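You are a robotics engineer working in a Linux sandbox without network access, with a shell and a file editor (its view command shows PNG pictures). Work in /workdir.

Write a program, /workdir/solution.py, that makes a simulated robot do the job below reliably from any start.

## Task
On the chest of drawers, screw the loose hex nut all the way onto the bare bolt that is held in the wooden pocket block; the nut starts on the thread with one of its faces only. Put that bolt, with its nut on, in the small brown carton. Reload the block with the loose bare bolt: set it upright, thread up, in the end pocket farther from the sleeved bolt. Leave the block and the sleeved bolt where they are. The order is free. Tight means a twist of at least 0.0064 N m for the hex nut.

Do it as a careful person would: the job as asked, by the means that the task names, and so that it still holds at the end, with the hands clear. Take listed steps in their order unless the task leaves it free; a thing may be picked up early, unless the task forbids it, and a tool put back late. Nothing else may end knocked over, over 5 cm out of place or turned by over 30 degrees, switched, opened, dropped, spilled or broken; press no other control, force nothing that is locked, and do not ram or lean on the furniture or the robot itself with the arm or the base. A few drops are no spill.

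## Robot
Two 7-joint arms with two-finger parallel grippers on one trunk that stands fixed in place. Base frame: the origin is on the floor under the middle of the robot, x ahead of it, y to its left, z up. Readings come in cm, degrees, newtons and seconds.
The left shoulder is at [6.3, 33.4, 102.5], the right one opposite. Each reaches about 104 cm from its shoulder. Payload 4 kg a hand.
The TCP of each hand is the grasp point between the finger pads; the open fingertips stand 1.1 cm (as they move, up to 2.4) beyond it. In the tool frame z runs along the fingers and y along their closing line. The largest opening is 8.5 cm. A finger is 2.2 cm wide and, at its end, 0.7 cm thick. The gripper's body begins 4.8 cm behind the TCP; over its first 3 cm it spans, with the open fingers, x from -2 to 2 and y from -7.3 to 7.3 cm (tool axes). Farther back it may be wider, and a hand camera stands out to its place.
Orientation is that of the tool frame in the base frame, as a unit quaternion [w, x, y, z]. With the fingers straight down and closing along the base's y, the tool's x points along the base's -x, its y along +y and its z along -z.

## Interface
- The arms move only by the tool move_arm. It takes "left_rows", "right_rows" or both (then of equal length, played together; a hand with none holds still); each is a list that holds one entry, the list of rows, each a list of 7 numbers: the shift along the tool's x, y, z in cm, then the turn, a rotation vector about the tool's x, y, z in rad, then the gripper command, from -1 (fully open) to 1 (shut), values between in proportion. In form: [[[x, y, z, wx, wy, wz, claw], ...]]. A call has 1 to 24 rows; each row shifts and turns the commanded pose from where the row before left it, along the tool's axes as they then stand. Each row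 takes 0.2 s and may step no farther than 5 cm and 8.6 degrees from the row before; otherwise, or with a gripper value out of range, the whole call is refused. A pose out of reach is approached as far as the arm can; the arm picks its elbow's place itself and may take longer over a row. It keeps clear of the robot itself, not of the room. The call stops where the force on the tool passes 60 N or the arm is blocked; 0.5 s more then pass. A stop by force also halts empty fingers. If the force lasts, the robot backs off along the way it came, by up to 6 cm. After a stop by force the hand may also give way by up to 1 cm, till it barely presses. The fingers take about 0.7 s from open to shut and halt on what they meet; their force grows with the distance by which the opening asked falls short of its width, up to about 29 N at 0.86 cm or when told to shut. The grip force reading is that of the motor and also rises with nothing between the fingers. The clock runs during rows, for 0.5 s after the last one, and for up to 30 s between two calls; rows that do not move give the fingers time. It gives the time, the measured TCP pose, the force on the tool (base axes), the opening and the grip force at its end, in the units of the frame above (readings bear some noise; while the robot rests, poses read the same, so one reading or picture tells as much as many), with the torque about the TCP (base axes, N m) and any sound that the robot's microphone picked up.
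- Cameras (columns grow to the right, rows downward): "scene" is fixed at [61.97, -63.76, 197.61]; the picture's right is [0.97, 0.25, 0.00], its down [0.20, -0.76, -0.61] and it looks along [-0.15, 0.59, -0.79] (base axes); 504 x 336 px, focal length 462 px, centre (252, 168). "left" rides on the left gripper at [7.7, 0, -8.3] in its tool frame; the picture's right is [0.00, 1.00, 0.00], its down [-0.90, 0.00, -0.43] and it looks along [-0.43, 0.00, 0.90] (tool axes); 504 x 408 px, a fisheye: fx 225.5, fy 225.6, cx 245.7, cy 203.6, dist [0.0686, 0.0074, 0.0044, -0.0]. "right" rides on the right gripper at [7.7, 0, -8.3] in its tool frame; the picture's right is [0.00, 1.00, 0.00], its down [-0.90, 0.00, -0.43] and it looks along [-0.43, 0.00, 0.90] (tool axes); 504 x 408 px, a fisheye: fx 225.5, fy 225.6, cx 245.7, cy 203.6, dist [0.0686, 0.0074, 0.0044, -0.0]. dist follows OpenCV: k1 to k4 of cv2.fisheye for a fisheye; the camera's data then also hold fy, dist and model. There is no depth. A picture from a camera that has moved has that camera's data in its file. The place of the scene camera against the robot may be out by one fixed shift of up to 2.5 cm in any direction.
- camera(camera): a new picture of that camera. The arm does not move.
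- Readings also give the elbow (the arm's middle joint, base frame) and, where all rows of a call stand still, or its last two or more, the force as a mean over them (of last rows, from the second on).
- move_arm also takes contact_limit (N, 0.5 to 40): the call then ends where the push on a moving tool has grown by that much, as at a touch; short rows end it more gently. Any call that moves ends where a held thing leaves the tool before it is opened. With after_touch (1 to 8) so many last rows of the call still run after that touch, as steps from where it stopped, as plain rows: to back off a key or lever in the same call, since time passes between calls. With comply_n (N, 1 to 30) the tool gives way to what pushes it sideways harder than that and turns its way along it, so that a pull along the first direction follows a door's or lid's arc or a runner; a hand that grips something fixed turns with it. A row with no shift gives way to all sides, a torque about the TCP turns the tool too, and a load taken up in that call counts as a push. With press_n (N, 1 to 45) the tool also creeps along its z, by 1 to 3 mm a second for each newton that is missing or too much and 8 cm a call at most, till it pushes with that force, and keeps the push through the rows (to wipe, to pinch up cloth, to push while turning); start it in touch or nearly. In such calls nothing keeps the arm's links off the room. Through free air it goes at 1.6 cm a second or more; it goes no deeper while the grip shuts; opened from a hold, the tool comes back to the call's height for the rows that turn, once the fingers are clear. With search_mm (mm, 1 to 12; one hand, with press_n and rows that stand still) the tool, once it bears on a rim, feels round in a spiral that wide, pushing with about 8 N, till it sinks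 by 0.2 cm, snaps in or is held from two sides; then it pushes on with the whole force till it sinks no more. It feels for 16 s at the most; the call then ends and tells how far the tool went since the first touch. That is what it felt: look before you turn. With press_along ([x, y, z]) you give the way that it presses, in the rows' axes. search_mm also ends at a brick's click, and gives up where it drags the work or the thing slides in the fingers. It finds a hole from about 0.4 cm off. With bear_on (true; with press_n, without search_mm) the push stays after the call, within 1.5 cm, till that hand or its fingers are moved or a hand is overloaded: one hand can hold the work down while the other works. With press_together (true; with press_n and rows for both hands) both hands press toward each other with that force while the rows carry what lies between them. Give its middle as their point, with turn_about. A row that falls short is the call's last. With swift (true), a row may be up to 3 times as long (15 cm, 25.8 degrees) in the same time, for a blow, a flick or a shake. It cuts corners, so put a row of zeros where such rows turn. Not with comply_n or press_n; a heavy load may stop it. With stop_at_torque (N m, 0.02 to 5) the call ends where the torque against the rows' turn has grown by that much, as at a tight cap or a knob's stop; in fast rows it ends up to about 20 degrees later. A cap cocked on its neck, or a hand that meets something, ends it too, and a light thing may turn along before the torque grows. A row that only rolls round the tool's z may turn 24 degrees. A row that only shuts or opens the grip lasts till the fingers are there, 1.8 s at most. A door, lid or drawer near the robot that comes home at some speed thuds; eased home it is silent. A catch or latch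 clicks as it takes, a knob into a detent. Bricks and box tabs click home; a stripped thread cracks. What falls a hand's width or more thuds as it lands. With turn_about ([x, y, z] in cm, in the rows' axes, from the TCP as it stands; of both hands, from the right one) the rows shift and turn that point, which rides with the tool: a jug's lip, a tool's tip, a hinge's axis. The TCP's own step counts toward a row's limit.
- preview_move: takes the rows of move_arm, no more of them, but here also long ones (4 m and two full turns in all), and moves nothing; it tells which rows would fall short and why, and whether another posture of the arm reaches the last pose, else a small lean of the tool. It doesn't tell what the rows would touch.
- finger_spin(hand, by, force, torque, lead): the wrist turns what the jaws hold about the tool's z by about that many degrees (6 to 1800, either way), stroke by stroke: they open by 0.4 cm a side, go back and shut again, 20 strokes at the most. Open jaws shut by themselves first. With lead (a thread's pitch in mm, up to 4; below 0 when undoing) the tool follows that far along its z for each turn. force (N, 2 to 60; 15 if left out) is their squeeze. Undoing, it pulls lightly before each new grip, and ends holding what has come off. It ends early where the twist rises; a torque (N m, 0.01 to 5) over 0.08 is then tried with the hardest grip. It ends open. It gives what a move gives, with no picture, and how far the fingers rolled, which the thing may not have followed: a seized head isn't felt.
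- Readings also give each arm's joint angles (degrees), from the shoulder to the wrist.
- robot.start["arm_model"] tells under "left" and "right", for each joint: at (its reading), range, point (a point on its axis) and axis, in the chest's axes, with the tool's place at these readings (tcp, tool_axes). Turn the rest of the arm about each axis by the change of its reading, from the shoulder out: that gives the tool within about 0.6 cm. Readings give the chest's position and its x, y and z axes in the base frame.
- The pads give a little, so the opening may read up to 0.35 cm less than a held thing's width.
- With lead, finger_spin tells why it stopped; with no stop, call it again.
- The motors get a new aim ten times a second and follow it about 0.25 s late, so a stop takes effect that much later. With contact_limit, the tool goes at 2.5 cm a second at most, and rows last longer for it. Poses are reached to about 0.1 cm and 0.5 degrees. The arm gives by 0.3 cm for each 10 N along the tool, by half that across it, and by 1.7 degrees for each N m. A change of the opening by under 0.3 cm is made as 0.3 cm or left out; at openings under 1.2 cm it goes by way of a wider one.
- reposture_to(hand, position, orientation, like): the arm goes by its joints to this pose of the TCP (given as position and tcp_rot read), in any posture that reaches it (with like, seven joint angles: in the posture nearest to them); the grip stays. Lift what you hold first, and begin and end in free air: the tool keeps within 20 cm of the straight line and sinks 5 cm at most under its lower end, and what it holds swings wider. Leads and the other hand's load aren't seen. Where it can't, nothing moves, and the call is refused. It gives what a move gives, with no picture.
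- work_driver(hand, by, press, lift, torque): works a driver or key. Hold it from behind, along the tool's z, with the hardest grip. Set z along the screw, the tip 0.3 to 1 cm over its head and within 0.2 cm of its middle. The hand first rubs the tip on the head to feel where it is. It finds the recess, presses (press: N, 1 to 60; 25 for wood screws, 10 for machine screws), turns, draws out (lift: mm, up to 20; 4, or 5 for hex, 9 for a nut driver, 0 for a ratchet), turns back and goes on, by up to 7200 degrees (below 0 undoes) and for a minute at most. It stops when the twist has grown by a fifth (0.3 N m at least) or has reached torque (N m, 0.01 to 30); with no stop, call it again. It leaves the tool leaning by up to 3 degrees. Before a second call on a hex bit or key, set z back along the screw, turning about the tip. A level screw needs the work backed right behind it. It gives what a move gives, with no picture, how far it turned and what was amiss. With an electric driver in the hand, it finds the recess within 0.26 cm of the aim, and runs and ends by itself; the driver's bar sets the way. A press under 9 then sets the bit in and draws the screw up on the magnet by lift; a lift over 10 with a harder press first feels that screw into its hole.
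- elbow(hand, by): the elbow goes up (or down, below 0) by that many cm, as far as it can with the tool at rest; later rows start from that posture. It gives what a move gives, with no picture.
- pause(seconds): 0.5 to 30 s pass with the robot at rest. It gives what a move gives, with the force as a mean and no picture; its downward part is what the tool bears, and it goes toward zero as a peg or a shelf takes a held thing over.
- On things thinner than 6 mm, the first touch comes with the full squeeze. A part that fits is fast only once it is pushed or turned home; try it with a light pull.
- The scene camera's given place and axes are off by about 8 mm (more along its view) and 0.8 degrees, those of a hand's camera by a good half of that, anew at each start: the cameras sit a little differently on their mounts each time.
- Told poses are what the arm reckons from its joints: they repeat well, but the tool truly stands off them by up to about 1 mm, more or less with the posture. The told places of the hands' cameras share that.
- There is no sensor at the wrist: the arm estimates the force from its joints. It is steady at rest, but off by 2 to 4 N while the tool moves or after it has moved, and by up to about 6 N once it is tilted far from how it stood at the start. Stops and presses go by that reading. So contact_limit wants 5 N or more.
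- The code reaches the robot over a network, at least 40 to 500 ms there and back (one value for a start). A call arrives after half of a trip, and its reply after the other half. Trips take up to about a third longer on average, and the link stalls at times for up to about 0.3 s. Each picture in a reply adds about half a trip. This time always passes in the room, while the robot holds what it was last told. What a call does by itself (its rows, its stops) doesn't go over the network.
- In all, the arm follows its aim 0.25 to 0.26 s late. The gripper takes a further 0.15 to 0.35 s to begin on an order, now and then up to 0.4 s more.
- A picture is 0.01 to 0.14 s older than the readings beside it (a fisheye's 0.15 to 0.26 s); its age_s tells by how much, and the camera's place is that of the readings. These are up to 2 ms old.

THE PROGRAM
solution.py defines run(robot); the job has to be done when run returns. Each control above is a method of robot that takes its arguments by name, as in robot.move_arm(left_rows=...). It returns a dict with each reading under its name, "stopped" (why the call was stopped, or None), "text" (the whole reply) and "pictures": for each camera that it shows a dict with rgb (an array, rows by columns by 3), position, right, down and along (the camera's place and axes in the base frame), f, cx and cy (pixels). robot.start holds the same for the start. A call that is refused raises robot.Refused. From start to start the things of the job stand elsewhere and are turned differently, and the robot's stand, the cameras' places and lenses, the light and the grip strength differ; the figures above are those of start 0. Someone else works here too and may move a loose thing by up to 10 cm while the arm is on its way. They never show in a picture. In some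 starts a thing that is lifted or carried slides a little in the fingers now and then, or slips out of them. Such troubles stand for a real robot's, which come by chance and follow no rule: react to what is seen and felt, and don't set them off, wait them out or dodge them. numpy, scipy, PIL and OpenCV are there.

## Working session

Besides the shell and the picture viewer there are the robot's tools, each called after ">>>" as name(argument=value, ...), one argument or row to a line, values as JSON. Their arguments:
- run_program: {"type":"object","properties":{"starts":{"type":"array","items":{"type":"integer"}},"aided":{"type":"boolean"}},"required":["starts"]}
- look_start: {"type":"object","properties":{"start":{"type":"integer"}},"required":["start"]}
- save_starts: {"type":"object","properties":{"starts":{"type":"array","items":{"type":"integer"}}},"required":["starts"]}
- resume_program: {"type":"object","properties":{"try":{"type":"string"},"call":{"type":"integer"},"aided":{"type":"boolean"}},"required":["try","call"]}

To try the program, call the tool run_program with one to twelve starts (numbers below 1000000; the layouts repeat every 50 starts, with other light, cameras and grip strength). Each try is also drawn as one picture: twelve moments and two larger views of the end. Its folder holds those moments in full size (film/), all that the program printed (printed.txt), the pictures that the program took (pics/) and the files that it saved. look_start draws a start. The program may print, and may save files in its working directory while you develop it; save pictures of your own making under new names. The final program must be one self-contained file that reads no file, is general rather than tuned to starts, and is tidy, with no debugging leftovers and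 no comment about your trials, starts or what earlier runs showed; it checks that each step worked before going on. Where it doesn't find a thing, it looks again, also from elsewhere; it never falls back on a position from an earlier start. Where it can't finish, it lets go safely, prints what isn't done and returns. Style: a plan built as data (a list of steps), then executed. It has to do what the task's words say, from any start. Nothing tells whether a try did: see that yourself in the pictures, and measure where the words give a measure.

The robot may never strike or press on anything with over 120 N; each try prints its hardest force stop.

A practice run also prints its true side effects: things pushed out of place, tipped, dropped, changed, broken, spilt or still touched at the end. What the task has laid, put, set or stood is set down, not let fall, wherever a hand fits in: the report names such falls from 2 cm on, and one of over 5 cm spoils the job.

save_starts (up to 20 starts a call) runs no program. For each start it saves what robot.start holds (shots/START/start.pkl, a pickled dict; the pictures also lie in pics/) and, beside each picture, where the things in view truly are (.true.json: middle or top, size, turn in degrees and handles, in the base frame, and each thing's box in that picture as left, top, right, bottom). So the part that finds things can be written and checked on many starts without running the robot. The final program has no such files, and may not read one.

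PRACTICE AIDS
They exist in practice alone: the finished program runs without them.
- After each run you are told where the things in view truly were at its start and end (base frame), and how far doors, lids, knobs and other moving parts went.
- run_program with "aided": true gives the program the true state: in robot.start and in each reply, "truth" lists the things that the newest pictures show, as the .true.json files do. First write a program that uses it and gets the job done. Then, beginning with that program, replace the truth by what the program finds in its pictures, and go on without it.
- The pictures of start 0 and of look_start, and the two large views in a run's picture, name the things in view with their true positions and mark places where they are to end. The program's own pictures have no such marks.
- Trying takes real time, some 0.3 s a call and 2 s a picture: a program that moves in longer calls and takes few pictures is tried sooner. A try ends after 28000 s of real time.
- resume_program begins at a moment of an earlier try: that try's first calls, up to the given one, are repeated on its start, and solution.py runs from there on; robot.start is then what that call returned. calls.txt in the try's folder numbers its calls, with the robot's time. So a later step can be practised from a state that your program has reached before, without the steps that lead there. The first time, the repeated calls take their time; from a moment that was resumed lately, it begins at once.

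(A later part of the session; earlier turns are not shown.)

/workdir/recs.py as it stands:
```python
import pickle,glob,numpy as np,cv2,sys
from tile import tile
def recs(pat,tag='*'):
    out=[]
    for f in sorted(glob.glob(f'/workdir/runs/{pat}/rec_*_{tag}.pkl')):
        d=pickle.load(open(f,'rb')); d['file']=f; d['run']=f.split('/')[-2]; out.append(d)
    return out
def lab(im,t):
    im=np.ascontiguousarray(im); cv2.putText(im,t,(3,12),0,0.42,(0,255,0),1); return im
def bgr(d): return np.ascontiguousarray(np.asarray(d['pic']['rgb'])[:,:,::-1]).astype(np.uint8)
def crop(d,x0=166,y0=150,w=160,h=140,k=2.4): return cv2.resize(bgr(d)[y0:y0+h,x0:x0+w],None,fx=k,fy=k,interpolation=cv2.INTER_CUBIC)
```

```bash
cd /workdir && cat src/head.py src/motion.py; cat t27.py; cat t26.py; ls runs/026_start432 runs | head -150
```

```text
"""Screws the loose nut onto the block's bare bolt, lays that bolt in the carton and reloads the block.

Lengths are in cm and angles in degrees. A thing's pose is (x, y, z, yaw) in the base frame.
"""
from collections import Counter
from contextlib import suppress
from dataclasses import dataclass, field, replace
from functools import partial
from typing import Callable

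import cv2
import numpy as np
from scipy.spatial.transform import Rotation

UP = np.array([0.0, 0.0, 1.0])
MAX_GAP = 8.5
POSES_A_CALL = 22


def spin(axis, degrees):
    """Rotation matrix about a unit axis."""
    return cv2.Rodrigues(np.asarray(axis, float) * np.radians(degrees))[0]


def turn_of(matrix):
    """Rotation vector of a rotation matrix."""
    return Rotation.from_matrix(matrix).as_rotvec()


def toward(heading):
    """Level unit vector of a heading in degrees."""
    return np.array([np.cos(np.radians(heading)), np.sin(np.radians(heading)), 0.0])


def heading_of(vector):
    return float(np.degrees(np.arctan2(vector[1], vector[0])))


def apart(first, second):
    """Level distance between two places."""
    return float(np.hypot(*(first[:2] - second[:2])))


def wrap(degrees, period=360.0):
    return (degrees + period / 2) % period - period / 2


@dataclass(frozen=True)
class Pose:
    """The tool's point `hold` stands at `point`; the fingers lean by `tilt` toward `heading`.

    With no roll the hand's camera is on the upper side, with half a turn of roll on the lower.
    """
    point: np.ndarray
    heading: float
    tilt: float
    roll: float = 0.0
    hold: np.ndarray = field(default_factory=lambda: np.zeros(3))
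    lean: np.ndarray = field(default_factory=lambda: np.zeros(3))

    @property
    def axes(self):
        pointing = spin(UP, self.heading) @ spin([0, 1, 0], -self.tilt) @ np.diag([1.0, -1, -1])
        return spin(self.lean, 1) @ pointing @ spin(UP, self.roll)

    @property
    def tcp(self):
        return self.point - self.axes @ self.hold

    def but(self, **changes):
        return replace(self, **changes)

    def shifted(self, shift):
        return self.but(point=self.point + shift)

    def way_to(self, goal, step, turn):
        """Even steps up to the goal, turning about the goal's held point."""
        start = np.r_[self.tcp + self.axes @ goal.hold, self.heading, self.tilt, self.roll, self.lean]
        change = np.r_[goal.point, goal.heading, goal.tilt, goal.roll, goal.lean] - start
        angle = np.hypot(abs(change[3]) + abs(change[5]), change[4]) + np.linalg.norm(change[6:])
        length = np.linalg.norm(change[:3]) + np.radians(angle) * np.linalg.norm(goal.hold)
        count = int(np.ceil(max(1, length / step, angle / turn)))
        states = [start + change * (i + 1) / count for i in range(count)]
        return [Pose(s[:3], *s[3:6], goal.hold, s[6:]) for s in states]


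class Trouble(Exception):
    """A step did not work out."""


class Lost(Trouble):
    """The thing in work is no longer in the hand or where it was put."""


class Cramped(Trouble):
    """The hand has no room, or the arm cannot reach."""


class Arm:
    def __init__(self, robot, side):
        self.robot, self.side = robot, side
        self.model = {key: np.array(value) for key, value in robot.start["arm_model"][side].items()}
        self.chest = np.array(robot.start["chest position"]), np.array(robot.start["chest axes"]).T
        self.read(robot.start)
        self.opening = min(self.gap, MAX_GAP)
        self.pose = None

    def read(self, reply):
        self.reply = reply
        self.tcp = np.array(reply[self.side + "_position"])
        self.axes = Rotation.from_quat(np.roll(reply[self.side + "_tcp_rot"], -1)).as_matrix()
        self.force = np.array(reply[self.side + "_force"])
        self.gap = reply[self.side + "_finger_gap"]
        self.joints = np.array(reply[self.side + "_joint angles"])

    def at(self, tool_point):
        return self.tcp + self.axes @ tool_point

    def to_tool(self, point):
        return self.axes.T @ (point - self.tcp)

    def kinematics(self, joints):
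        """Tool place, tool axes and Jacobian at these joint angles."""
        shift, turn = self.chest
        axes, points = [], []
        for axis, point, angle in zip(self.model["axis"], self.model["point"], joints - self.model["at"]):
            axes.append(turn @ axis)
            points.append(turn @ point + shift)
            turn = turn @ spin(axis, angle)
            shift = points[-1] - turn @ point
        tcp = turn @ self.model["tcp"] + shift
        jacobian = np.vstack([np.cross(axes, tcp - np.array(points)).T, np.transpose(axes)])
        return tcp, turn @ self.model["tool_axes"].T, jacobian

    def room(self, route):
        """The least margin in degrees that any joint keeps to its limits along a route."""
        joints, pose, least = self.joints, self.pose, np.inf
        low, high = self.model["range"].T
        for goal in route:
            for pose in pose.way_to(goal, 5.0, 15.0):
                goal_tcp, goal_axes = pose.tcp, pose.axes
                for _ in range(5):
                    tcp, axes, jacobian = self.kinematics(joints)
                    error = np.r_[goal_tcp - tcp, turn_of(goal_axes @ axes.T)]
                    joints = joints + np.degrees(np.linalg.pinv(jacobian) @ error)
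                least = min(least, (joints - low).min(), (high - joints).min())
                if least < 0 or np.linalg.norm(error[:3]) > 0.5:
                    return -1.0
        return least

    def rows(self, poses):
        """The steps from where the tool stands through the poses."""
        tcp, axes = self.tcp, self.axes
        for pose in poses:
            step = np.r_[axes.T @ (pose.tcp - tcp), turn_of(axes.T @ pose.axes)]
            parts = int(np.ceil(max(np.linalg.norm(step[:3]) / 4.9, np.linalg.norm(step[3:]) / 0.149, 1)))
            yield from [[*(step / parts).tolist(), 1 - 2 * self.opening / MAX_GAP]] * parts
            tcp, axes = pose.tcp, pose.axes

    def miss(self, pose):
        """How far the tool stands from a pose, a tenth of a radian counting as a centimetre."""
        return np.linalg.norm(np.r_[self.at(pose.hold) - pose.point, 10 * turn_of(self.axes.T @ pose.axes)])

    def play(self, poses, **options):
        """Moves through the poses. Tells whether the tool was stopped by a touch on the way."""
        for first in range(0, len(poses), POSES_A_CALL):
            part = poses[first:first + POSES_A_CALL]
            self.read(self.robot.move_arm(**{self.side + "_rows": [list(self.rows(part))]}, **options))
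            stopped, short = bool(self.reply["stopped"]), self.miss(part[-1]) > 1.5
            if stopped or short:
                nearest = min([self.pose] + part, key=self.miss)
                self.pose = nearest.but(point=self.at(nearest.hold))
                if not stopped:
                    raise Cramped(f"the {self.side} arm does not reach there")
                if "contact_limit" not in options:
                    raise Trouble(f"the {self.side} arm was stopped: {self.reply['stopped']}")
                return True
            self.pose = part[-1]
        return False

    def go(self, *route, step=3.0, within=0.4):
        """Moves through free air and corrects what is left of the error."""
        poses = [self.pose]
        for goal in route:
            poses += poses[-1].way_to(goal, step, 7.5)
        goal, poses = route[-1], poses[1:]
        for _ in range(4):
            self.play(poses + [goal] * (3 if within < 0.2 else 1))
            if np.linalg.norm(self.at(goal.hold) - goal.point) < within:
                break
            poses = [goal]

    def feel(self, goal, step=0.1):
        """Creeps toward the goal. Tells whether it touched something on the way."""
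        return self.play(self.pose.way_to(goal, step, 2.0), contact_limit=6.0)

    def grip(self, opening):
        self.opening = opening
        row = [0.0] * 6 + [1 - 2 * opening / MAX_GAP]
        self.read(self.robot.move_arm(**{self.side + "_rows": [[row]]}))
        return self.gap

    def reposture(self, pose, like):
        orientation = np.roll(Rotation.from_matrix(pose.axes).as_quat(), 1)
        self.read(self.robot.reposture_to(hand=self.side, position=pose.tcp.tolist(),
                                          orientation=orientation.tolist(), like=like))
        self.pose = pose
from dev import *
from src.job import *
np.set_printoptions(precision=2,suppress=True,linewidth=200)
for tag,key in (('start_nut-aim_nut','hex nut'),('lay_bolt-lower_into_carton','B'),('stand_bolt-foot_in_hand','L')):
    print(tag)
    for r in recs('02[4-9]*',tag):
        t=r['known'][key]; print('  ',r['file'][14:35],r['axes'].T@(np.array(t['centre'])-r['tcp']),t.get('tilt'),t.get('yaw'),r['gap'], r['axes'].T@(np.array(r['known']['hex nut']['centre'])-r['tcp']) if key=='B' else '')
print('old')
for r in recs('01[0-9]*','pocket_side')+recs('020*','pocket_side')+recs('021*','stand_bolt'):
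    ts=[t for t in r['truth'] if t['name']=='cone bolt' and np.linalg.norm(np.array(t['centre'])-r['tcp'])<5]
    if ts: print('  ',r['file'][14:35],r['axes'].T@(np.array(ts[0]['centre'])-r['tcp']),ts[0]['tilt'])
from dev import *
from src.job import *
import re
np.set_printoptions(precision=2,suppress=True,linewidth=200)
ims=[]
for r,v in list(rviews('02[2-9]*','stand_bolt-foot_in_hand')):
    L=open(r['file'].rsplit('/',1)[0]+'/log.txt').read()
    ep=np.array(re.search(r'fit_pocket \(\[([^\]]*)\]',L).group(1).split(),float); B=r['block']
    foot=np.r_[(r['tcp']+r['axes']@FOOT_HOLD)[:2],ep[2]]
    pk,pl=fit_pocket(v,ep,B[3]); ex=foot+pk-ep; f=fit_foot(v,ex); D=np.array([toward(135),toward(45)])
    print(r['file'][14:35],'pocket shift',D@(pk-ep),round(pl,2),'slip',D@(f-ex),re.findall(r'(?:poke|lean_in) (\w)',L))
    c=v.pixels(ex[None])[0].astype(int); o=(c[0]-30,c[1]-20); im=cv2.resize(bgr(r)[o[1]:o[1]+50,o[0]:o[0]+70],None,fx=5,fy=5,interpolation=cv2.INTER_CUBIC)
    draw(im,v,f+ring(.6),5,o); draw(im,v,placed(np.r_[pk,B[3]],rectangle(1.3,1.3,4)[0]),5,o,(0,0,255)); ims.append(lab(im,r['run']))
cv2.imwrite('v/a.png',tile(ims,5))
runs:
004_start4
005_start4
006_start4
007_start4
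008_start3
009_start3
010_start3
011_start3
012_start4
013_start4
014_start1
014_start15
014_start18
014_start21
014_start24
014_start27
014_start3
014_start30
014_start42
014_start45
015_start53
015_start57
015_start61
015_start66
015_start69
015_start72
015_start78
015_start83
015_start84
015_start88
015_start95
015_start99
016_start4
017_start103
017_start110
017_start111
017_start119
017_start126
017_start137
018_start4
019_start4
020_start15
020_start27
020_start4
021_start15
021_start4
022_start200
022_start201
022_start202
022_start203
022_start205
022_start206
022_start207
022_start208
022_start209
022_start210
022_start211
022_start212
023_start207
024_start313
024_start314
024_start317
024_start320
024_start323
024_start325
024_start329
024_start331
025_start364
025_start367
025_start370
025_start373
025_start375
025_start379
025_start381
025_start382
026_start364
026_start379
026_start381
026_start382
026_start414
026_start432
026_start435

runs/026_start432:
calls.txt
film
film.png
log.txt
pics
printed.txt
rec_000_survey.pkl
rec_001_measure_block-calibrate.pkl
rec_002_measure_block-calibrate.pkl
rec_003_measure_block-look_at.pkl
rec_004_measure_block-look_at.pkl
rec_005_pick_nut-pick.pkl
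rec_006_pick_nut-pick.pkl
rec_007_pick_nut-pick.pkl
rec_008_start_nut-aim_nut.pkl
rec_009_start_nut-nut_has_caught.pkl
rec_010_find_carton-calibrate.pkl
rec_011_find_carton-calibrate.pkl
rec_012_find_carton-seek.pkl
rec_013_lay_bolt-lower_into_carton.pkl
rec_014_lay_bolt-bolt_in_carton.pkl
rec_015_measure_pocket.pkl
rec_016_seek.pkl
rec_017_seek-look_at.pkl
rec_018_seek-look_at.pkl
rec_019_pick_loose_bolt-pick.pkl
rec_020_pick_loose_bolt-pick.pkl
rec_021_pick_loose_bolt-pick.pkl
rec_022_pick_loose_bolt-pick.pkl
rec_023_stand_bolt-aim_foot.pkl
rec_024_pick_loose_bolt-pick.pkl
rec_025_pick_loose_bolt-pick.pkl
rec_026_pick_loose_bolt-pick.pkl
rec_027_pick_loose_bolt-pick.pkl
rec_028_stand_bolt-aim_foot.pkl
rec_029_pick_loose_bolt-pick.pkl
rec_030_pick_loose_bolt-pick.pkl
rec_031_pick_loose_bolt-pick.pkl
rec_032_pick_loose_bolt-pick.pkl
rec_033_stand_bolt-aim_foot.pkl
rec_034_pick_loose_bolt-pick.pkl
rec_035_pick_loose_bolt-pick.pkl
rec_036_pick_loose_bolt-pick.pkl
rec_037_pick_loose_bolt-pick.pkl
rec_038_stand_bolt-aim_foot.pkl
rec_039_pick_loose_bolt-pick.pkl
rec_040_pick_loose_bolt-pick.pkl
rec_041_pick_loose_bolt-pick.pkl
rec_042_pick_loose_bolt-pick.pkl
rec_043_stand_bolt-aim_foot.pkl
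rec_044_pick_loose_bolt-pick.pkl
rec_045_pick_loose_bolt-pick.pkl
rec_046_pick_loose_bolt-pick.pkl
rec_047_pick_loose_bolt-pick.pkl
solution.py
```

```bash
cd /workdir && cat runs/026_start432/log.txt | cut -c1-220 | tail -90; cat tail.py; cat dev.py
```

```text
    lying ([ 67.68 -26.    95.54  -9.38])
  look 36 pick_loose_bolt-pick tcp=[ 54.54 -22.59 109.08] gap=2.57
    lying ([ 68.   -26.15  95.54 -12.5 ])
    choose (P[ 67.71 -26.08  95.04] h-12 t50 r0 hold[-1.1   0.    2.38])
  look 37 pick_loose_bolt-pick tcp=[ 64.72 -25.39 100.62] gap=2.57
    lying ([ 67.82 -26.35  95.54  -9.69])
    feel True at=[ 67.49 -26.24  95.  ] goal=[ 67.52 -26.3   94.14] F=[-1.4 -0.1 -0.2] gap=2.57
== stand the loose bolt in the end pocket t=692.3 real=967 calls=293
    choose (P[ 69.25 -15.53  99.44] h45 t42 r180 hold[1.57 0.   4.8 ])
    feel True at=[ 69.32 -15.55  97.23] goal=[ 69.25 -15.53  96.24] F=[1.  0.5 0.2] gap=0.77
   * L -> [69.3, -15.6, 100.7] 91.0 0
  look 38 stand_bolt-aim_foot tcp=[ 67.85 -17.05 101.82] gap=0.77
    fit_foot [ 70.13 -14.93  97.44]
    fit_pocket ([ 68.1  -14.88  97.44] 0.52)
    aim_foot P[ 68.12 -14.4   97.44] h45 t30 r180 hold[0.43 0.19 5.57]
    feel True at=[ 68.11 -14.43  97.25] goal=[ 68.12 -14.4   95.95] F=[ 0.7 -0.2  0.2] gap=0.77
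    poke False
    feel False at=[ 68.37 -14.41  97.27] goal=[ 68.42 -14.4   97.29] F=[ 1.6  0.4 -0.3] gap=0.77
    feel True at=[ 69.17 -14.39  97.25] goal=[ 69.15 -14.4   95.94] F=[0.1 0.3 0.6] gap=0.77
    poke False
    lean_in False
    feel False at=[ 68.13 -14.1   97.3 ] goal=[ 68.11 -14.1   97.29] F=[ 0.3  0.3 -0.4] gap=0.77
    feel True at=[ 68.19 -13.42  97.24] goal=[ 68.11 -13.37  95.97] F=[0.6 0.6 0.9] gap=0.77
    poke False
    lean_in False
    feel False at=[ 68.66 -14.22  97.32] goal=[ 68.63 -14.19  97.29] F=[ 1.2 -0.9  0.3] gap=0.77
    feel True at=[ 69.38 -14.2   97.21] goal=[ 69.36 -14.18  95.94] F=[0.8 0.8 0.2] gap=0.77
    poke False
    lean_in False
    feel False at=[ 67.85 -14.31  97.33] goal=[ 67.9  -14.32  97.29] F=[-0.8 -0.4 -1.2] gap=0.77
    feel True at=[ 67.93 -13.65  97.21] goal=[ 67.9  -13.59  95.99] F=[0.1 0.1 0.4] gap=0.77
    poke False
    lean_in False
    feel False at=[ 67.54 -26.27  95.08] goal=[ 67.52 -26.3   94.76] F=[-1.7  0.   4.9] gap=0.77
Could not stand the loose bolt in the end pocket: the bolt's foot does not go into the pocket.
== pick up the loose bolt t=826.2 real=1177 calls=354
   * L -> [67.6, -26.3, 95.5] -98.0 92
  look 39 pick_loose_bolt-pick tcp=[ 32.97 -32.02 117.97] gap=2.57
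    lying ()
  look 40 pick_loose_bolt-pick tcp=[ 55.14  -6.32 109.08] gap=2.57
    lying ([ 67.55 -25.84  95.54  -6.88])
  look 41 pick_loose_bolt-pick tcp=[ 54.71 -22.55 109.14] gap=2.57
    lying ([ 67.86 -26.08  95.54  -9.69])
    choose (P[ 67.56 -26.03  95.04] h-10 t50 r0 hold[-1.1   0.    2.38])
  look 42 pick_loose_bolt-pick tcp=[ 64.47 -25.48 100.62] gap=2.57
    lying ([ 67.74 -26.23  95.54  -7.5 ])
    feel True at=[ 67.47 -26.15  95.02] goal=[ 67.45 -26.2   94.14] F=[-1.3 -0.5  0.5] gap=2.57
== stand the loose bolt in the end pocket t=850.2 real=1207 calls=364
    choose (P[ 69.25 -15.53  99.44] h45 t42 r180 hold[1.57 0.   4.8 ])
    feel True at=[ 69.27 -15.48  97.35] goal=[ 69.25 -15.53  96.24] F=[ 0.7 -1.3  0.9] gap=0.77
   * L -> [69.2, -15.5, 100.7] 96.0 0
  look 43 stand_bolt-aim_foot tcp=[ 67.8  -16.95 101.95] gap=0.77
    fit_foot [ 70.19 -14.82  97.44]
    fit_pocket ([ 68.1  -14.89  97.44] 0.54)
    aim_foot P[ 68.12 -14.4   97.44] h45 t29 r180 hold[0.42 0.14 5.72]
    feel True at=[ 68.06 -14.44  97.22] goal=[ 68.12 -14.4   95.94] F=[ 1.3 -0.6  0.2] gap=0.77
    poke False
    feel False at=[ 68.46 -14.44  97.28] goal=[ 68.42 -14.4   97.29] F=[ 1.7 -0.5 -0.7] gap=0.77
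    feel True at=[ 69.2  -14.34  97.2 ] goal=[ 69.15 -14.4   95.91] F=[1.2 0.7 0.6] gap=0.77
    poke False
    lean_in False
    feel False at=[ 68.12 -14.08  97.2 ] goal=[ 68.11 -14.1   97.29] F=[-0.3 -0.1  0.1] gap=0.77
    feel True at=[ 68.12 -13.37  97.18] goal=[ 68.11 -13.37  95.9 ] F=[ 0.9 -0.8  0.3] gap=0.77
    poke False
    lean_in False
    feel False at=[ 68.68 -14.25  97.26] goal=[ 68.63 -14.19  97.29] F=[ 1.2 -0.3 -0.7] gap=0.77
    feel True at=[ 69.46 -14.16  97.17] goal=[ 69.36 -14.18  95.95] F=[ 0.  -1.6  0. ] gap=0.77
    poke False
    lean_in False
    feel False at=[ 67.92 -14.34  97.24] goal=[ 67.9  -14.32  97.29] F=[ 0.  -1.1 -0.7] gap=0.77
    feel True at=[ 67.96 -13.57  97.15] goal=[ 67.9  -13.59  95.98] F=[ 0.5 -0.6  0.6] gap=0.77
    poke False
    lean_in False
    feel False at=[ 67.42 -26.16  95.06] goal=[ 67.45 -26.2   94.78] F=[ 0.1 -1.2  3.2] gap=0.77
Could not stand the loose bolt in the end pocket: the bolt's foot does not go into the pocket.
== pick up the loose bolt t=977.5 real=1391 calls=420
   * L -> [67.6, -26.2, 95.5] -96.0 92
  look 44 pick_loose_bolt-pick tcp=[ 32.99 -32.02 117.99] gap=2.57
    lying ()
  look 45 pick_loose_bolt-pick tcp=[ 55.27  -6.46 109.14] gap=2.57
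    lying ([ 67.5  -25.79  95.54  -2.81])
  look 46 pick_loose_bolt-pick tcp=[ 54.68 -22.56 109.06] gap=2.57
    lying ([ 67.8  -25.92  95.54  -7.19])
    choose (P[ 67.5  -25.88  95.04] h-7 t50 r0 hold[-1.1   0.    2.38])
  look 47 pick_loose_bolt-pick tcp=[ 64.42 -25.51 100.57] gap=2.57
    lying ([ 67.64 -26.12  95.54  -9.06])
    feel True at=[ 67.36 -26.07  95.  ] goal=[ 67.34 -26.07  94.14] F=[-1.5 -0.9 -0.7] gap=2.57
    feel False at=[ 67.32 -26.    95.07] goal=[ 67.34 -26.07  94.76] F=[-3.2 -0.6  3.2] gap=0.77
Not done: stand the loose bolt in the end pocket; check that it stands upright
end t= 1018.6
import sys as _sys, pickle as _pickle, time as _time, traceback as _tb
np.set_printoptions(precision=2,suppress=True,linewidth=220)
_S=dict(n=0,T={},t0=_time.time(),clock=0,calls=0)
def _caller(k=2):
    f=_sys._getframe(k); out=[]
    while f:
        if f.f_code.co_qualname.startswith(('Job.','Bench.')) and '<' not in f.f_code.co_qualname: out.append(f.f_code.co_name)
        f=f.f_back
    return out
def _note(r):
    T=_S['T']; seen=set()
    for t in r.get('truth') or []:
        n=t['name']
        if 'centre' not in t: continue
        if n=='cone bolt':
            c=np.array(t['centre'])
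            if 'B' in T and 'L' in T:
                n=min('BL',key=lambda k:np.linalg.norm(c-T[k]['centre']))
                j=_S['job']
                for h,k in ((j.left,'B'),(j.right,'L')):
                    if h.holds(LOOSE_BOLT) and np.linalg.norm(c-h.tcp)<5: n=k
            else: n='B' if t['tilt']<45 else 'L'
        o=T.get(n)
        if o and np.linalg.norm(np.array(o['centre'])-t['centre'])>0.25: print('   *',n,'->',t['centre'],t.get('yaw'),t.get('tilt'))
        T[n]=t
def _look2(self):
    r=self.robot.camera(camera=self.side); v=View(r['pictures'][self.side],self,self.offset); _note(r); c=_caller(); tag=c[-1]+('-'+c[-2] if len(c)>1 else '')
    _pickle.dump(dict(pic=r['pictures'][self.side],truth=r.get('truth'),known=dict(_S['T']),tcp=self.tcp,axes=self.axes,gap=self.gap,side=self.side,tag=tag,offset=self.offset,block=_S['job'].block,carton=_S['job'].carton),open(f"rec_{_S['n']:03d}_{tag}.pkl",'wb'))
    print(f"  look {_S['n']} {tag} tcp={self.tcp} gap={self.gap}"); _S['n']+=1
    return v
Hand.look=_look2
def _fmt(x):
    if isinstance(x,(list,tuple)): return '('+' '.join(map(_fmt,x))+')'
    if isinstance(x,(float,np.floating)): return f'{x:.2f}'
    if isinstance(x,Pose): return f'P{x.point} h{x.heading:.0f} t{x.tilt:.0f} r{x.roll:.0f} hold{x.hold}'
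    return str(x)
def _spy(owner,name,always=False):
    f=owner[name] if isinstance(owner,dict) else getattr(owner,name)
    def g(*a,**k):
        r=f(*a,**k)
        if always or _sys._getframe(1).f_code.co_qualname.startswith(('Job.','Bench.')): print('   ',name,_fmt(r[-1:] if name=='choose' else r))
        return r
    if isinstance(owner,dict): owner[name]=g
    else: setattr(owner,name,g)
for _n in 'read_block find_block camera_offset fit_disc find_cartons metal_in_carton standing_bolts fit_foot fit_pocket'.split(): _spy(globals(),_n)
for _n in 'nut_has_caught nut_descent aim_foot poke lean_in choose lying'.split(): _spy(Job,_n,True)
_feel=Arm.feel
def _feel2(self,goal,*a,**k):
    r=_feel(self,goal,*a,**k); print(f"    feel {r} at={self.at(goal.hold)} goal={goal.point} F={self.force} gap={self.gap}"); return r
Arm.feel=_feel2
_read=Arm.read
def _read2(self,r):
    g=getattr(self,'gap',None); _read(self,r); _S['clock']=r['clock']; _S['calls']+=1
    odd=[l[:200] for l in r['text'].split('\n') if l and not l.startswith(('left_','right_','chest','clock','right joints','left joints')) and 'changed by as much' not in l]
    if odd and not r.get('pictures'): print('    !',_caller()[:1],odd)
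    if g is not None and self.opening==0 and g<1.7 and abs(g-self.gap)>.1: print('    ! gap',g,'->',self.gap,_caller()[:1])
Arm.read=_read2
def _timed(step):
    def act(job):
        _S['job']=job; print(f"== {step.goal} t={_S['clock']} real={_time.time()-_S['t0']:.0f} calls={_S['calls']}"); step.action(job)
    return replace(step,action=act)
PLAN[:]=[_timed(s) for s in PLAN]
_run=run
def run(robot):
    out=_sys.stdout; _sys.stdout=open('log.txt','w',buffering=1)
    try: _run(robot)
    except Exception: print(_tb.format_exc())
    print('end t=',_S['clock']); _sys.stdout=out
    L=open('log.txt').read().split('\n')
    print('\n'.join(l[:160] for l in L if l.startswith(('Could','Not done','The job','Traceback'))))
from recs import *
from src.view import *
from types import SimpleNamespace as NS
import collections,time
def view(r,off=np.zeros(3)): return View(r['pic'],NS(tcp=r['tcp'],axes=r['axes'],gap=r['gap']),off)
def draw(im,v,P,k=1,o=(0,0),c=(0,255,0)):
    for u in v.pixels(np.asarray(P,float).reshape(-1,3)):
        cv2.circle(im,(int(((u[0]-o[0]+.5)*k-.5)*16),int(((u[1]-o[1]+.5)*k-.5)*16)),12,c,-1,cv2.LINE_AA,4)
    return im
def byrun(pat):
    G=collections.defaultdict(list)
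    for r in recs(pat): G[r['run']].append(r)
    return G
def trueblock(r):
    c=np.array(r['known']['pocket block']['centre'],float); k=np.round((c[:2]-[52.33,1.43])/3.5355); return np.r_[k*3.5355+[52.33,1.43],97.4,135]
_off={}
def offs(run,side,G):
    import os
    global _off
    if not _off and os.path.exists('/workdir/offs.pkl'): _off=pickle.load(open('/workdir/offs.pkl','rb'))
    if (run,side) not in _off:
        rs=[r for r in G[run] if r['side']==side and r['tag'] in ('survey','nut_low','shank_near','nut_hover')][:2]
        _off[run,side]=camera_offset([view(r) for r in rs]); pickle.dump(_off,open('/workdir/offs.pkl','wb'))
    return _off[run,side]
def views(pat,*tags,side=None):
    G=byrun(pat)
    for run,R in G.items():
        for r in R:
            if r['tag'] in tags and side in (None,r['side']): yield r,view(r,offs(run,r['side'],G))
def ortho(v,c,half,res=.05,h=0):
    a=steps(half[0],res); b=steps(half[1],res)
    P=np.array(c)+a[None,:,None]*toward(h-90)-b[:,None,None]*toward(h)
    return P
def rgbmap(v,P): return np.ascontiguousarray(v.read(np.asarray(v.lens['rgb']),v.pixels(P))[:,:,::-1])
def chan(I):
    f=lambda x:cv2.cvtColor(np.clip(x,0,255).astype(np.uint8),cv2.COLOR_GRAY2BGR)
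    return [f(I[...,0]*128),f(128+I[...,1]*700),f(128+I[...,2]*300)]
def rviews(pat,*tags):
    for r in recs(pat):
        if not tags or r['tag'] in tags: yield r,view(r,r['offset'])
```

```bash
cd /workdir && cat src/view.py src/block.py
```

```text
from src.motion import *

LIGHT, PINK, WARM = range(3)


def fingertip(gap):
    """How far the fingertips stand beyond the TCP."""
    return np.sqrt(5.715 ** 2 - ((gap - 1.3) / 2) ** 2) - 3.335


def finger_parts(gap):
    """Convex pieces of the two fingers, each as its corners in the tool frame."""
    half, tip = gap / 2, fingertip(gap)
    outlines = [(1.1, [(half, tip), (half + 0.7, tip), (half + 1.25, tip - 0.7), (half + 1.25, tip - 3.75),
                       (half, tip - 3.75)]),
                (1.4, [(half + 0.2, tip - 3.5), (half + 1.6, tip - 3.5), (half + 3.0, tip - 4.4),
                       (half + 3.0, tip - 5.4), (half + 0.2, tip - 5.4)]),
                (2.0, [(half, tip - 4.8), (half + 3.0, tip - 4.8), (7.0, -6.5), (7.0, -8.0), (0.5, -8.0), (0.5, -6.5)])]
    return [np.array([(x, side * y, z) for x in (-width, width) for y, z in outline])
            for width, outline in outlines for side in (-1, 1)]


def grid(*ranges):
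    """All combinations of the given values, one per row."""
    return np.stack(np.meshgrid(*ranges, indexing="ij"), -1).reshape(-1, len(ranges))


def steps(reach, step):
    return np.arange(-reach, reach + step / 2, step)


def climb(score, start, step, halvings=3):
    """Pattern search for the best parameters; `score` rates many rows of parameters at once."""
    best, step = np.array(start, float), np.array(step, float)
    pattern = grid(*[[0, -1, 1]] * len(best))
    for _ in range(60):
        scores = score(best + pattern * step)
        index = int(np.argmax(scores))
        best = best + pattern[index] * step
        if index == 0:
            step, halvings = step / 2, halvings - 1
            if halvings < 0:
                break
    return best, float(scores[index])


def search(score, start, reach, step, halvings=3):
    """A grid search round `start`, refined by climbing."""
    trials = np.array(start) + grid(*[steps(r, s) for r, s in zip(reach, step)])
    scores = np.concatenate([score(part) for part in np.array_split(trials, len(trials) // 4000 + 1)])
    return climb(score, trials[np.argmax(scores)], np.array(step) / 2, halvings)


class View:
    """One picture of a hand's camera, as lightness, pinkness and warmth, scaled so that wood is (1, 0, 0)."""

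    def __init__(self, picture, arm, offset):
        self.lens = picture
        self.axes = np.array([picture[key] for key in ("right", "down", "along")])
        self.tcp, self.tool, self.gap = arm.tcp, arm.axes, arm.gap
        self.place = picture["position"] + self.tool @ offset
        rgb = cv2.GaussianBlur(picture["rgb"].astype(np.float32), (0, 0), 0.6)
        warmth = (rgb[..., 0] - rgb[..., 2]) / (rgb.sum(-1) + 150)
        wood = np.median(rgb[warmth >= 0.6 * np.percentile(warmth, 93)], axis=0)
        red, green, blue = cv2.split(rgb / wood)
        self.image = cv2.merge([(red + green + blue) / 3, (red + blue) / 2 - green, red - blue])
        self.free = np.zeros(red.shape, np.float32)
        cv2.circle(self.free, (int(picture["cx"]), int(picture["cy"])), 262, 1.0, -1)
        for part in finger_parts(self.gap):
            cv2.fillConvexPoly(self.free, cv2.convexHull(self.pixels(self.from_tool(part)).astype(np.int32)), 0.0)

    def from_tool(self, points):
        return self.tcp + points @ self.tool.T

    def pixels(self, points):
        x, y, z = np.moveaxis((points - self.place) @ self.axes.T, -1, 0)
        radius = np.hypot(x, y) + 1e-9
        angle = np.arctan2(radius, z)
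        scale = angle * np.polyval([*self.lens["dist"][::-1], 1], angle ** 2) / radius
        return np.stack([self.lens["cx"] + self.lens["f"] * x * scale, self.lens["cy"] + self.lens["fy"] * y * scale], -1)

    def rays(self, pixels):
        lens = self.lens
        matrix = np.array([[lens["f"], 0, lens["cx"]], [0, lens["fy"], lens["cy"]], [0, 0, 1]])
        flat = cv2.fisheye.undistortPoints(np.reshape(pixels, (-1, 1, 2)).astype(float), matrix, lens["dist"])[:, 0]
        return np.c_[flat, np.ones(len(flat))] @ self.axes

    def read(self, image, pixels):
        flat = pixels.reshape(-1, pixels.shape[-2], 2).astype(np.float32)
        values = cv2.remap(image, flat, None, cv2.INTER_LINEAR, borderMode=cv2.BORDER_CONSTANT)
        return values.reshape(pixels.shape[:-1] + image.shape[2:])

    def colour(self, points):
        return self.read(self.image, self.pixels(points))

    def sees(self, points):
        """Which points are in the picture and not behind the fingers."""
        return self.read(self.free, self.pixels(points)) > 0.99

    def both_sides(self, points, outward, width):
        """The colours `width` pixels outside and inside an outline."""
        middle = self.pixels(points)
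        along = self.pixels(points + 0.05 * outward) - middle
        along *= width / (np.linalg.norm(along, axis=-1, keepdims=True) + 1e-9)
        return self.read(self.image, middle + along), self.read(self.image, middle - along)


def saturation(colours):
    return colours[..., WARM] / (colours[..., LIGHT] + 0.1)


def pad_outline(gap):
    """Points on the pads' edges as the hand's camera sees them, with the way out of the pad at each."""
    half, tip, points, outward = gap / 2, fingertip(gap), [], []
    edges = [((0.95, half + 0.1, tip - 0.15), (0.95, half + 0.6, tip - 0.15), (0, 0, 1), 8),
             ((0.8, half, tip - 0.15), (-0.8, half, tip - 0.15), (0, -1, 0), 8),
             ((-1.1, half, tip - 0.4), (-1.1, half, tip - 3.0), (0, -1, 0), 8),
             ((1.1, half + 0.7, tip - 0.2), (1.1, half + 0.7, tip - 0.6), (0, 1, 0), 4)]
    for side in ([1, 1, 1], [1, -1, 1]):
        for start, end, normal, count in edges:
            points += list(np.linspace(start, end, count) * side)
            outward += [np.multiply(normal, side)] * count
    return np.array(points), np.array(outward)


def camera_offset(views):
    """Where the camera truly sits against its told place (tool axes), from the finger pads in its pictures."""
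    def score(offsets, width=1.0):
        total = 0
        for view in views:
            points, outward = pad_outline(view.gap)
            outside, inside = view.both_sides(view.from_tool(points - offsets[:, None]), outward @ view.tool.T, width)
            total += np.tanh((outside - inside)[..., LIGHT] / 0.6).mean(-1) / len(views)
        return total

    rough, _ = search(lambda offsets: score(offsets, 2.0), np.zeros(3), [1.2] * 3, [0.15] * 3, 0)
    return climb(score, rough, [0.06] * 3)[0]


class Map:
    """A picture redrawn from above onto a level plane, round the point below the camera."""

    def __init__(self, view, level, cell, reach=30.0):
        across = steps(reach, cell)
        self.cell = cell
        self.points = grid(view.place[0] + across, view.place[1] + across, [level]).reshape(len(across), -1, 3)
        pixels = view.pixels(self.points)
        self.image, self.seen = view.read(view.image, pixels), (view.read(view.free, pixels) > 0.99).astype(np.uint8)

    def ring(self, inner, outer):
        across = steps(np.ceil(outer / self.cell) * self.cell, self.cell)
        distance = np.hypot(across[:, None], across)
        return ((distance >= inner) & (distance <= outer)).astype(np.uint8)

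    def mean(self, shape):
        return cv2.filter2D(self.image, -1, shape / shape.sum())

    def clear(self, radius):
        """Where all within the radius is in view."""
        return cv2.erode(self.seen, self.ring(0, radius))

    def peaks(self, scores, least, spacing, count=5):
        """The best few places that score at least so much and lie apart."""
        scores, found = scores.copy(), []
        while len(found) < count and scores.max() >= least:
            found.append(self.points[np.unravel_index(scores.argmax(), scores.shape)])
            scores[np.linalg.norm(self.points - found[-1], axis=-1) < spacing] = -np.inf
        return found
from src.view import *

POCKETS, POCKET_PITCH, POCKET_SIDE, POCKET_DEPTH = 6, 5.0, 1.3, 1.2
BLOCK_SIZE = np.array([32.0, 7.0, 2.4])
BOLT_LENGTH, SHANK_RADIUS, FOOT_RADIUS = 6.5, 0.4, 0.6
BOLT_RISE = BOLT_LENGTH - POCKET_DEPTH


def placed(poses, points):
    """Points of a thing at several poses (x, y, z, yaw), shaped poses by points by 3."""
    poses = np.atleast_2d(poses)
    cos, sin = np.cos(np.radians(poses[:, 3:4])), np.sin(np.radians(poses[:, 3:4]))
    x, y, z = np.transpose(points)
    return np.stack([x * cos - y * sin, x * sin + y * cos, z + 0 * cos], -1) + poses[:, None, :3]


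def polygon(corners, count, z=0.0):
    """Points along the sides of a level anticlockwise polygon and the way out of it at each."""
    corners = np.c_[corners, np.full(len(corners), z)]
    sides = np.roll(corners, -1, 0) - corners
    share = (np.arange(count) + 1) / (count + 1)
    points = corners[:, None] + sides[:, None] * share[:, None]
    outward = np.cross(sides, UP) / np.linalg.norm(sides, axis=1, keepdims=True)
    return points.reshape(-1, 3), np.repeat(outward, count, 0)


def rectangle(length, width, count, z=0.0):
    return polygon(np.array([(1, -1), (1, 1), (-1, 1), (-1, -1)]) * [length / 2, width / 2], count, z)


def ring(radius, count=16, z=0.0):
    angles = np.arange(count) * 2 * np.pi / count
    return np.c_[radius * np.cos(angles), radius * np.sin(angles), np.full(count, z)]


def outline_colours(view, poses, points, outward, width):
    """The colours outside and inside a thing's outline at each of several poses."""
    return view.both_sides(placed(poses, points), placed(poses * [0, 0, 0, 1], outward), width)


def outline_step(view, poses, points, outward, width):
    return np.subtract(*outline_colours(view, poses, points, outward, width))


POCKET_PLACES = np.outer(np.arange(POCKETS) - (POCKETS - 1) / 2, [POCKET_PITCH, 0, 0])


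def round_pockets(block, radius, z=0.0):
    """A ring of points round each pocket's axis, at height z over the block."""
    return placed(block, (POCKET_PLACES[:, None] + ring(radius, 16, z)).reshape(-1, 3)).reshape(POCKETS, -1, 3)


def empty_pockets(view, block):
    """How plainly each pocket shows as an empty dark square; about 1 or more where it does."""
    dark = np.percentile(view.colour(round_pockets(block, 0.3))[..., LIGHT], 75, axis=1)
    light = np.sort(view.colour(round_pockets(block, 1.45))[..., LIGHT])[:, 1]
    return np.clip(1 - dark / (light + 0.01), 0, 1) / 0.45 * view.sees(round_pockets(block, 1.45)).all(-1)


def standing_bolts(view, block):
    """How plainly a pink thread stands over each pocket; about 1 or more where one does."""
    thread, around = (view.colour(round_pockets(block, radius, BOLT_RISE - 0.5))[..., PINK] for radius in (0.25, 2.0))
    return (thread.max(-1) - np.median(around, axis=-1)) / 0.08


def sleeves(view, block):
    """How much warmer than its background the shank over each pocket is: a sleeve is, a bare shank is not."""
    shank, around = (view.colour(round_pockets(block, radius, 2.0))[..., WARM] for radius in (0.15, 2.0))
    return shank.mean(-1) - np.median(around, axis=-1)


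def fit_block(view, block, level=None):
    """Refines the pose of the block's top on its empty pockets. `level` fixes its height."""
    used = empty_pockets(view, block) > 0.9
    if used.sum() < 2:
        return None
    points, outward = rectangle(POCKET_SIDE, POCKET_SIDE, 3)
    points, outward = (POCKET_PLACES[used][:, None] + points).reshape(-1, 3), np.tile(outward, (used.sum(), 1))
    middle = placed(block, [POCKET_PLACES[used].mean(0)])[0, 0]
    points = points - POCKET_PLACES[used].mean(0)
    sight = (middle - view.place) / (middle - view.place)[2]

    def poses(rows):
        rise = rows[:, 3:] if level is None else level - middle[2]
        return np.c_[middle + rows[:, :3] * [1, 1, 0] + rise * sight, block[3] + rows[:, 2]]

    best = np.zeros(4 if level is None else 3)
    for width, step in ((2.0, 0.1), (1.0, 0.04)):
        best, _ = climb(lambda rows: outline_step(view, poses(rows), points, outward, width)[..., LIGHT].mean(-1),
                        best, step * np.array([1, 1, 5, 2])[:len(best)], 2)
    pose = poses(best[None])
    return np.r_[placed(pose, [-POCKET_PLACES[used].mean(0)])[0, 0], pose[0, 3]]


def dark_spots(view):
    """Small dark spots on wood: the way to each per cm of drop, and its width on the same scale."""
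    light = view.image[..., LIGHT]
    darkness = 1 - light / (cv2.medianBlur(cv2.convertScaleAbs(light, alpha=100), 41) / 100 + 0.02)
    _, _, stats, centres = cv2.connectedComponentsWithStats((darkness > 0.36).astype(np.uint8))
    keep = (stats[:, 4] >= 5) & (stats[:, 2:4].max(1) < 40) & (view.read(view.free, centres[None])[0] > 0.99)
    centres, areas = centres[keep], stats[keep, 4]
    if not len(centres):
        return np.zeros((0, 3)), np.zeros(0)
    rays = np.array([view.rays(centres + shift) for shift in ([0, 0], [1, 0], [0, 1])])
    steep = rays[0, :, 2] < -0.3 * np.linalg.norm(rays[0], axis=1)
    ways = rays[:, steep] / -rays[:, steep, 2:]
    return ways[0], np.sqrt(areas[steep] * np.abs(np.cross(ways[1] - ways[0], ways[2] - ways[0])[:, 2]))


def pocket_rows(view):
    """Block poses that put three or more dark spots on pockets."""
    ways, widths = dark_spots(view)
    found = []
    for first, second in zip(*np.triu_indices(len(ways), 1)):
        pitch = ways[second] - ways[first]
        drop = POCKET_PITCH / (np.linalg.norm(pitch) + 1e-9)
        fits = np.abs(widths * drop / POCKET_SIDE - 0.95) < 0.45
        if not (8 < drop < 60 and fits[first] and fits[second]):
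            continue
        slots = np.round((ways - ways[first]) @ pitch / (pitch @ pitch))
        miss = np.linalg.norm(ways - ways[first] - np.outer(slots, pitch), axis=1) * drop
        near = fits & (miss < 0.35 + 0.15 * np.abs(slots - 0.5)) & (np.abs(slots - 0.5) < POCKETS - 1)
        if len(set(slots[near])) < 3 or np.ptp(slots[near]) >= POCKETS:
            continue
        pitch, origin = np.polyfit(slots[near], ways[near], 1)
        drop = POCKET_PITCH / np.linalg.norm(pitch)
        for end in np.arange(slots[near].max() - POCKETS + 1, slots[near].min() + 1):
            found.append(np.r_[view.place + drop * (origin + (end + (POCKETS - 1) / 2) * pitch), heading_of(pitch)])
    return found


def find_block(view):
    """The pose of the block's top, if each of its pockets shows either empty or with a bolt."""
    def evidence(block):
        return np.maximum(empty_pockets(view, block), standing_bolts(view, block)).clip(0, 1)

    rows = pocket_rows(view)
    block = fit_block(view, max(rows, key=lambda row: evidence(row).sum())) if rows else None
    return block if block is not None and evidence(block).min() > 0.7 else None


def read_block(view):
    """The block's pose, with pocket 0 at the end farther from the sleeved bolt, and the two bolts' pockets."""
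    block = find_block(view)
    if block is None:
        return None
    filled = np.flatnonzero(standing_bolts(view, block) > 0.6)
    warmth = sleeves(view, block)[filled]
    if len(filled) != 2 or np.ptp(warmth) < 0.08:
        return None
    bare, sleeved = filled[np.argsort(warmth)]
    if sleeved < POCKETS / 2:
        return block + [0, 0, 0, 180], POCKETS - 1 - bare, POCKETS - 1 - sleeved
    return block, bare, sleeved


def fit_pocket(view, pocket, yaw):
    """The middle of one empty pocket near a place, and how plainly its rim shows, up to 1."""
    rim, outward = rectangle(POCKET_SIDE, POCKET_SIDE, 4)

    def score(places):
        poses = np.c_[places, np.tile([pocket[2], yaw], (len(places), 1))]
        return np.tanh(outline_step(view, poses, rim, outward, 1.2)[..., LIGHT] / 0.6).mean(-1)

    place, plain = search(score, pocket[:2], [1.0, 1.0], [0.1, 0.1])
    return np.r_[place, pocket[2]], plain
```

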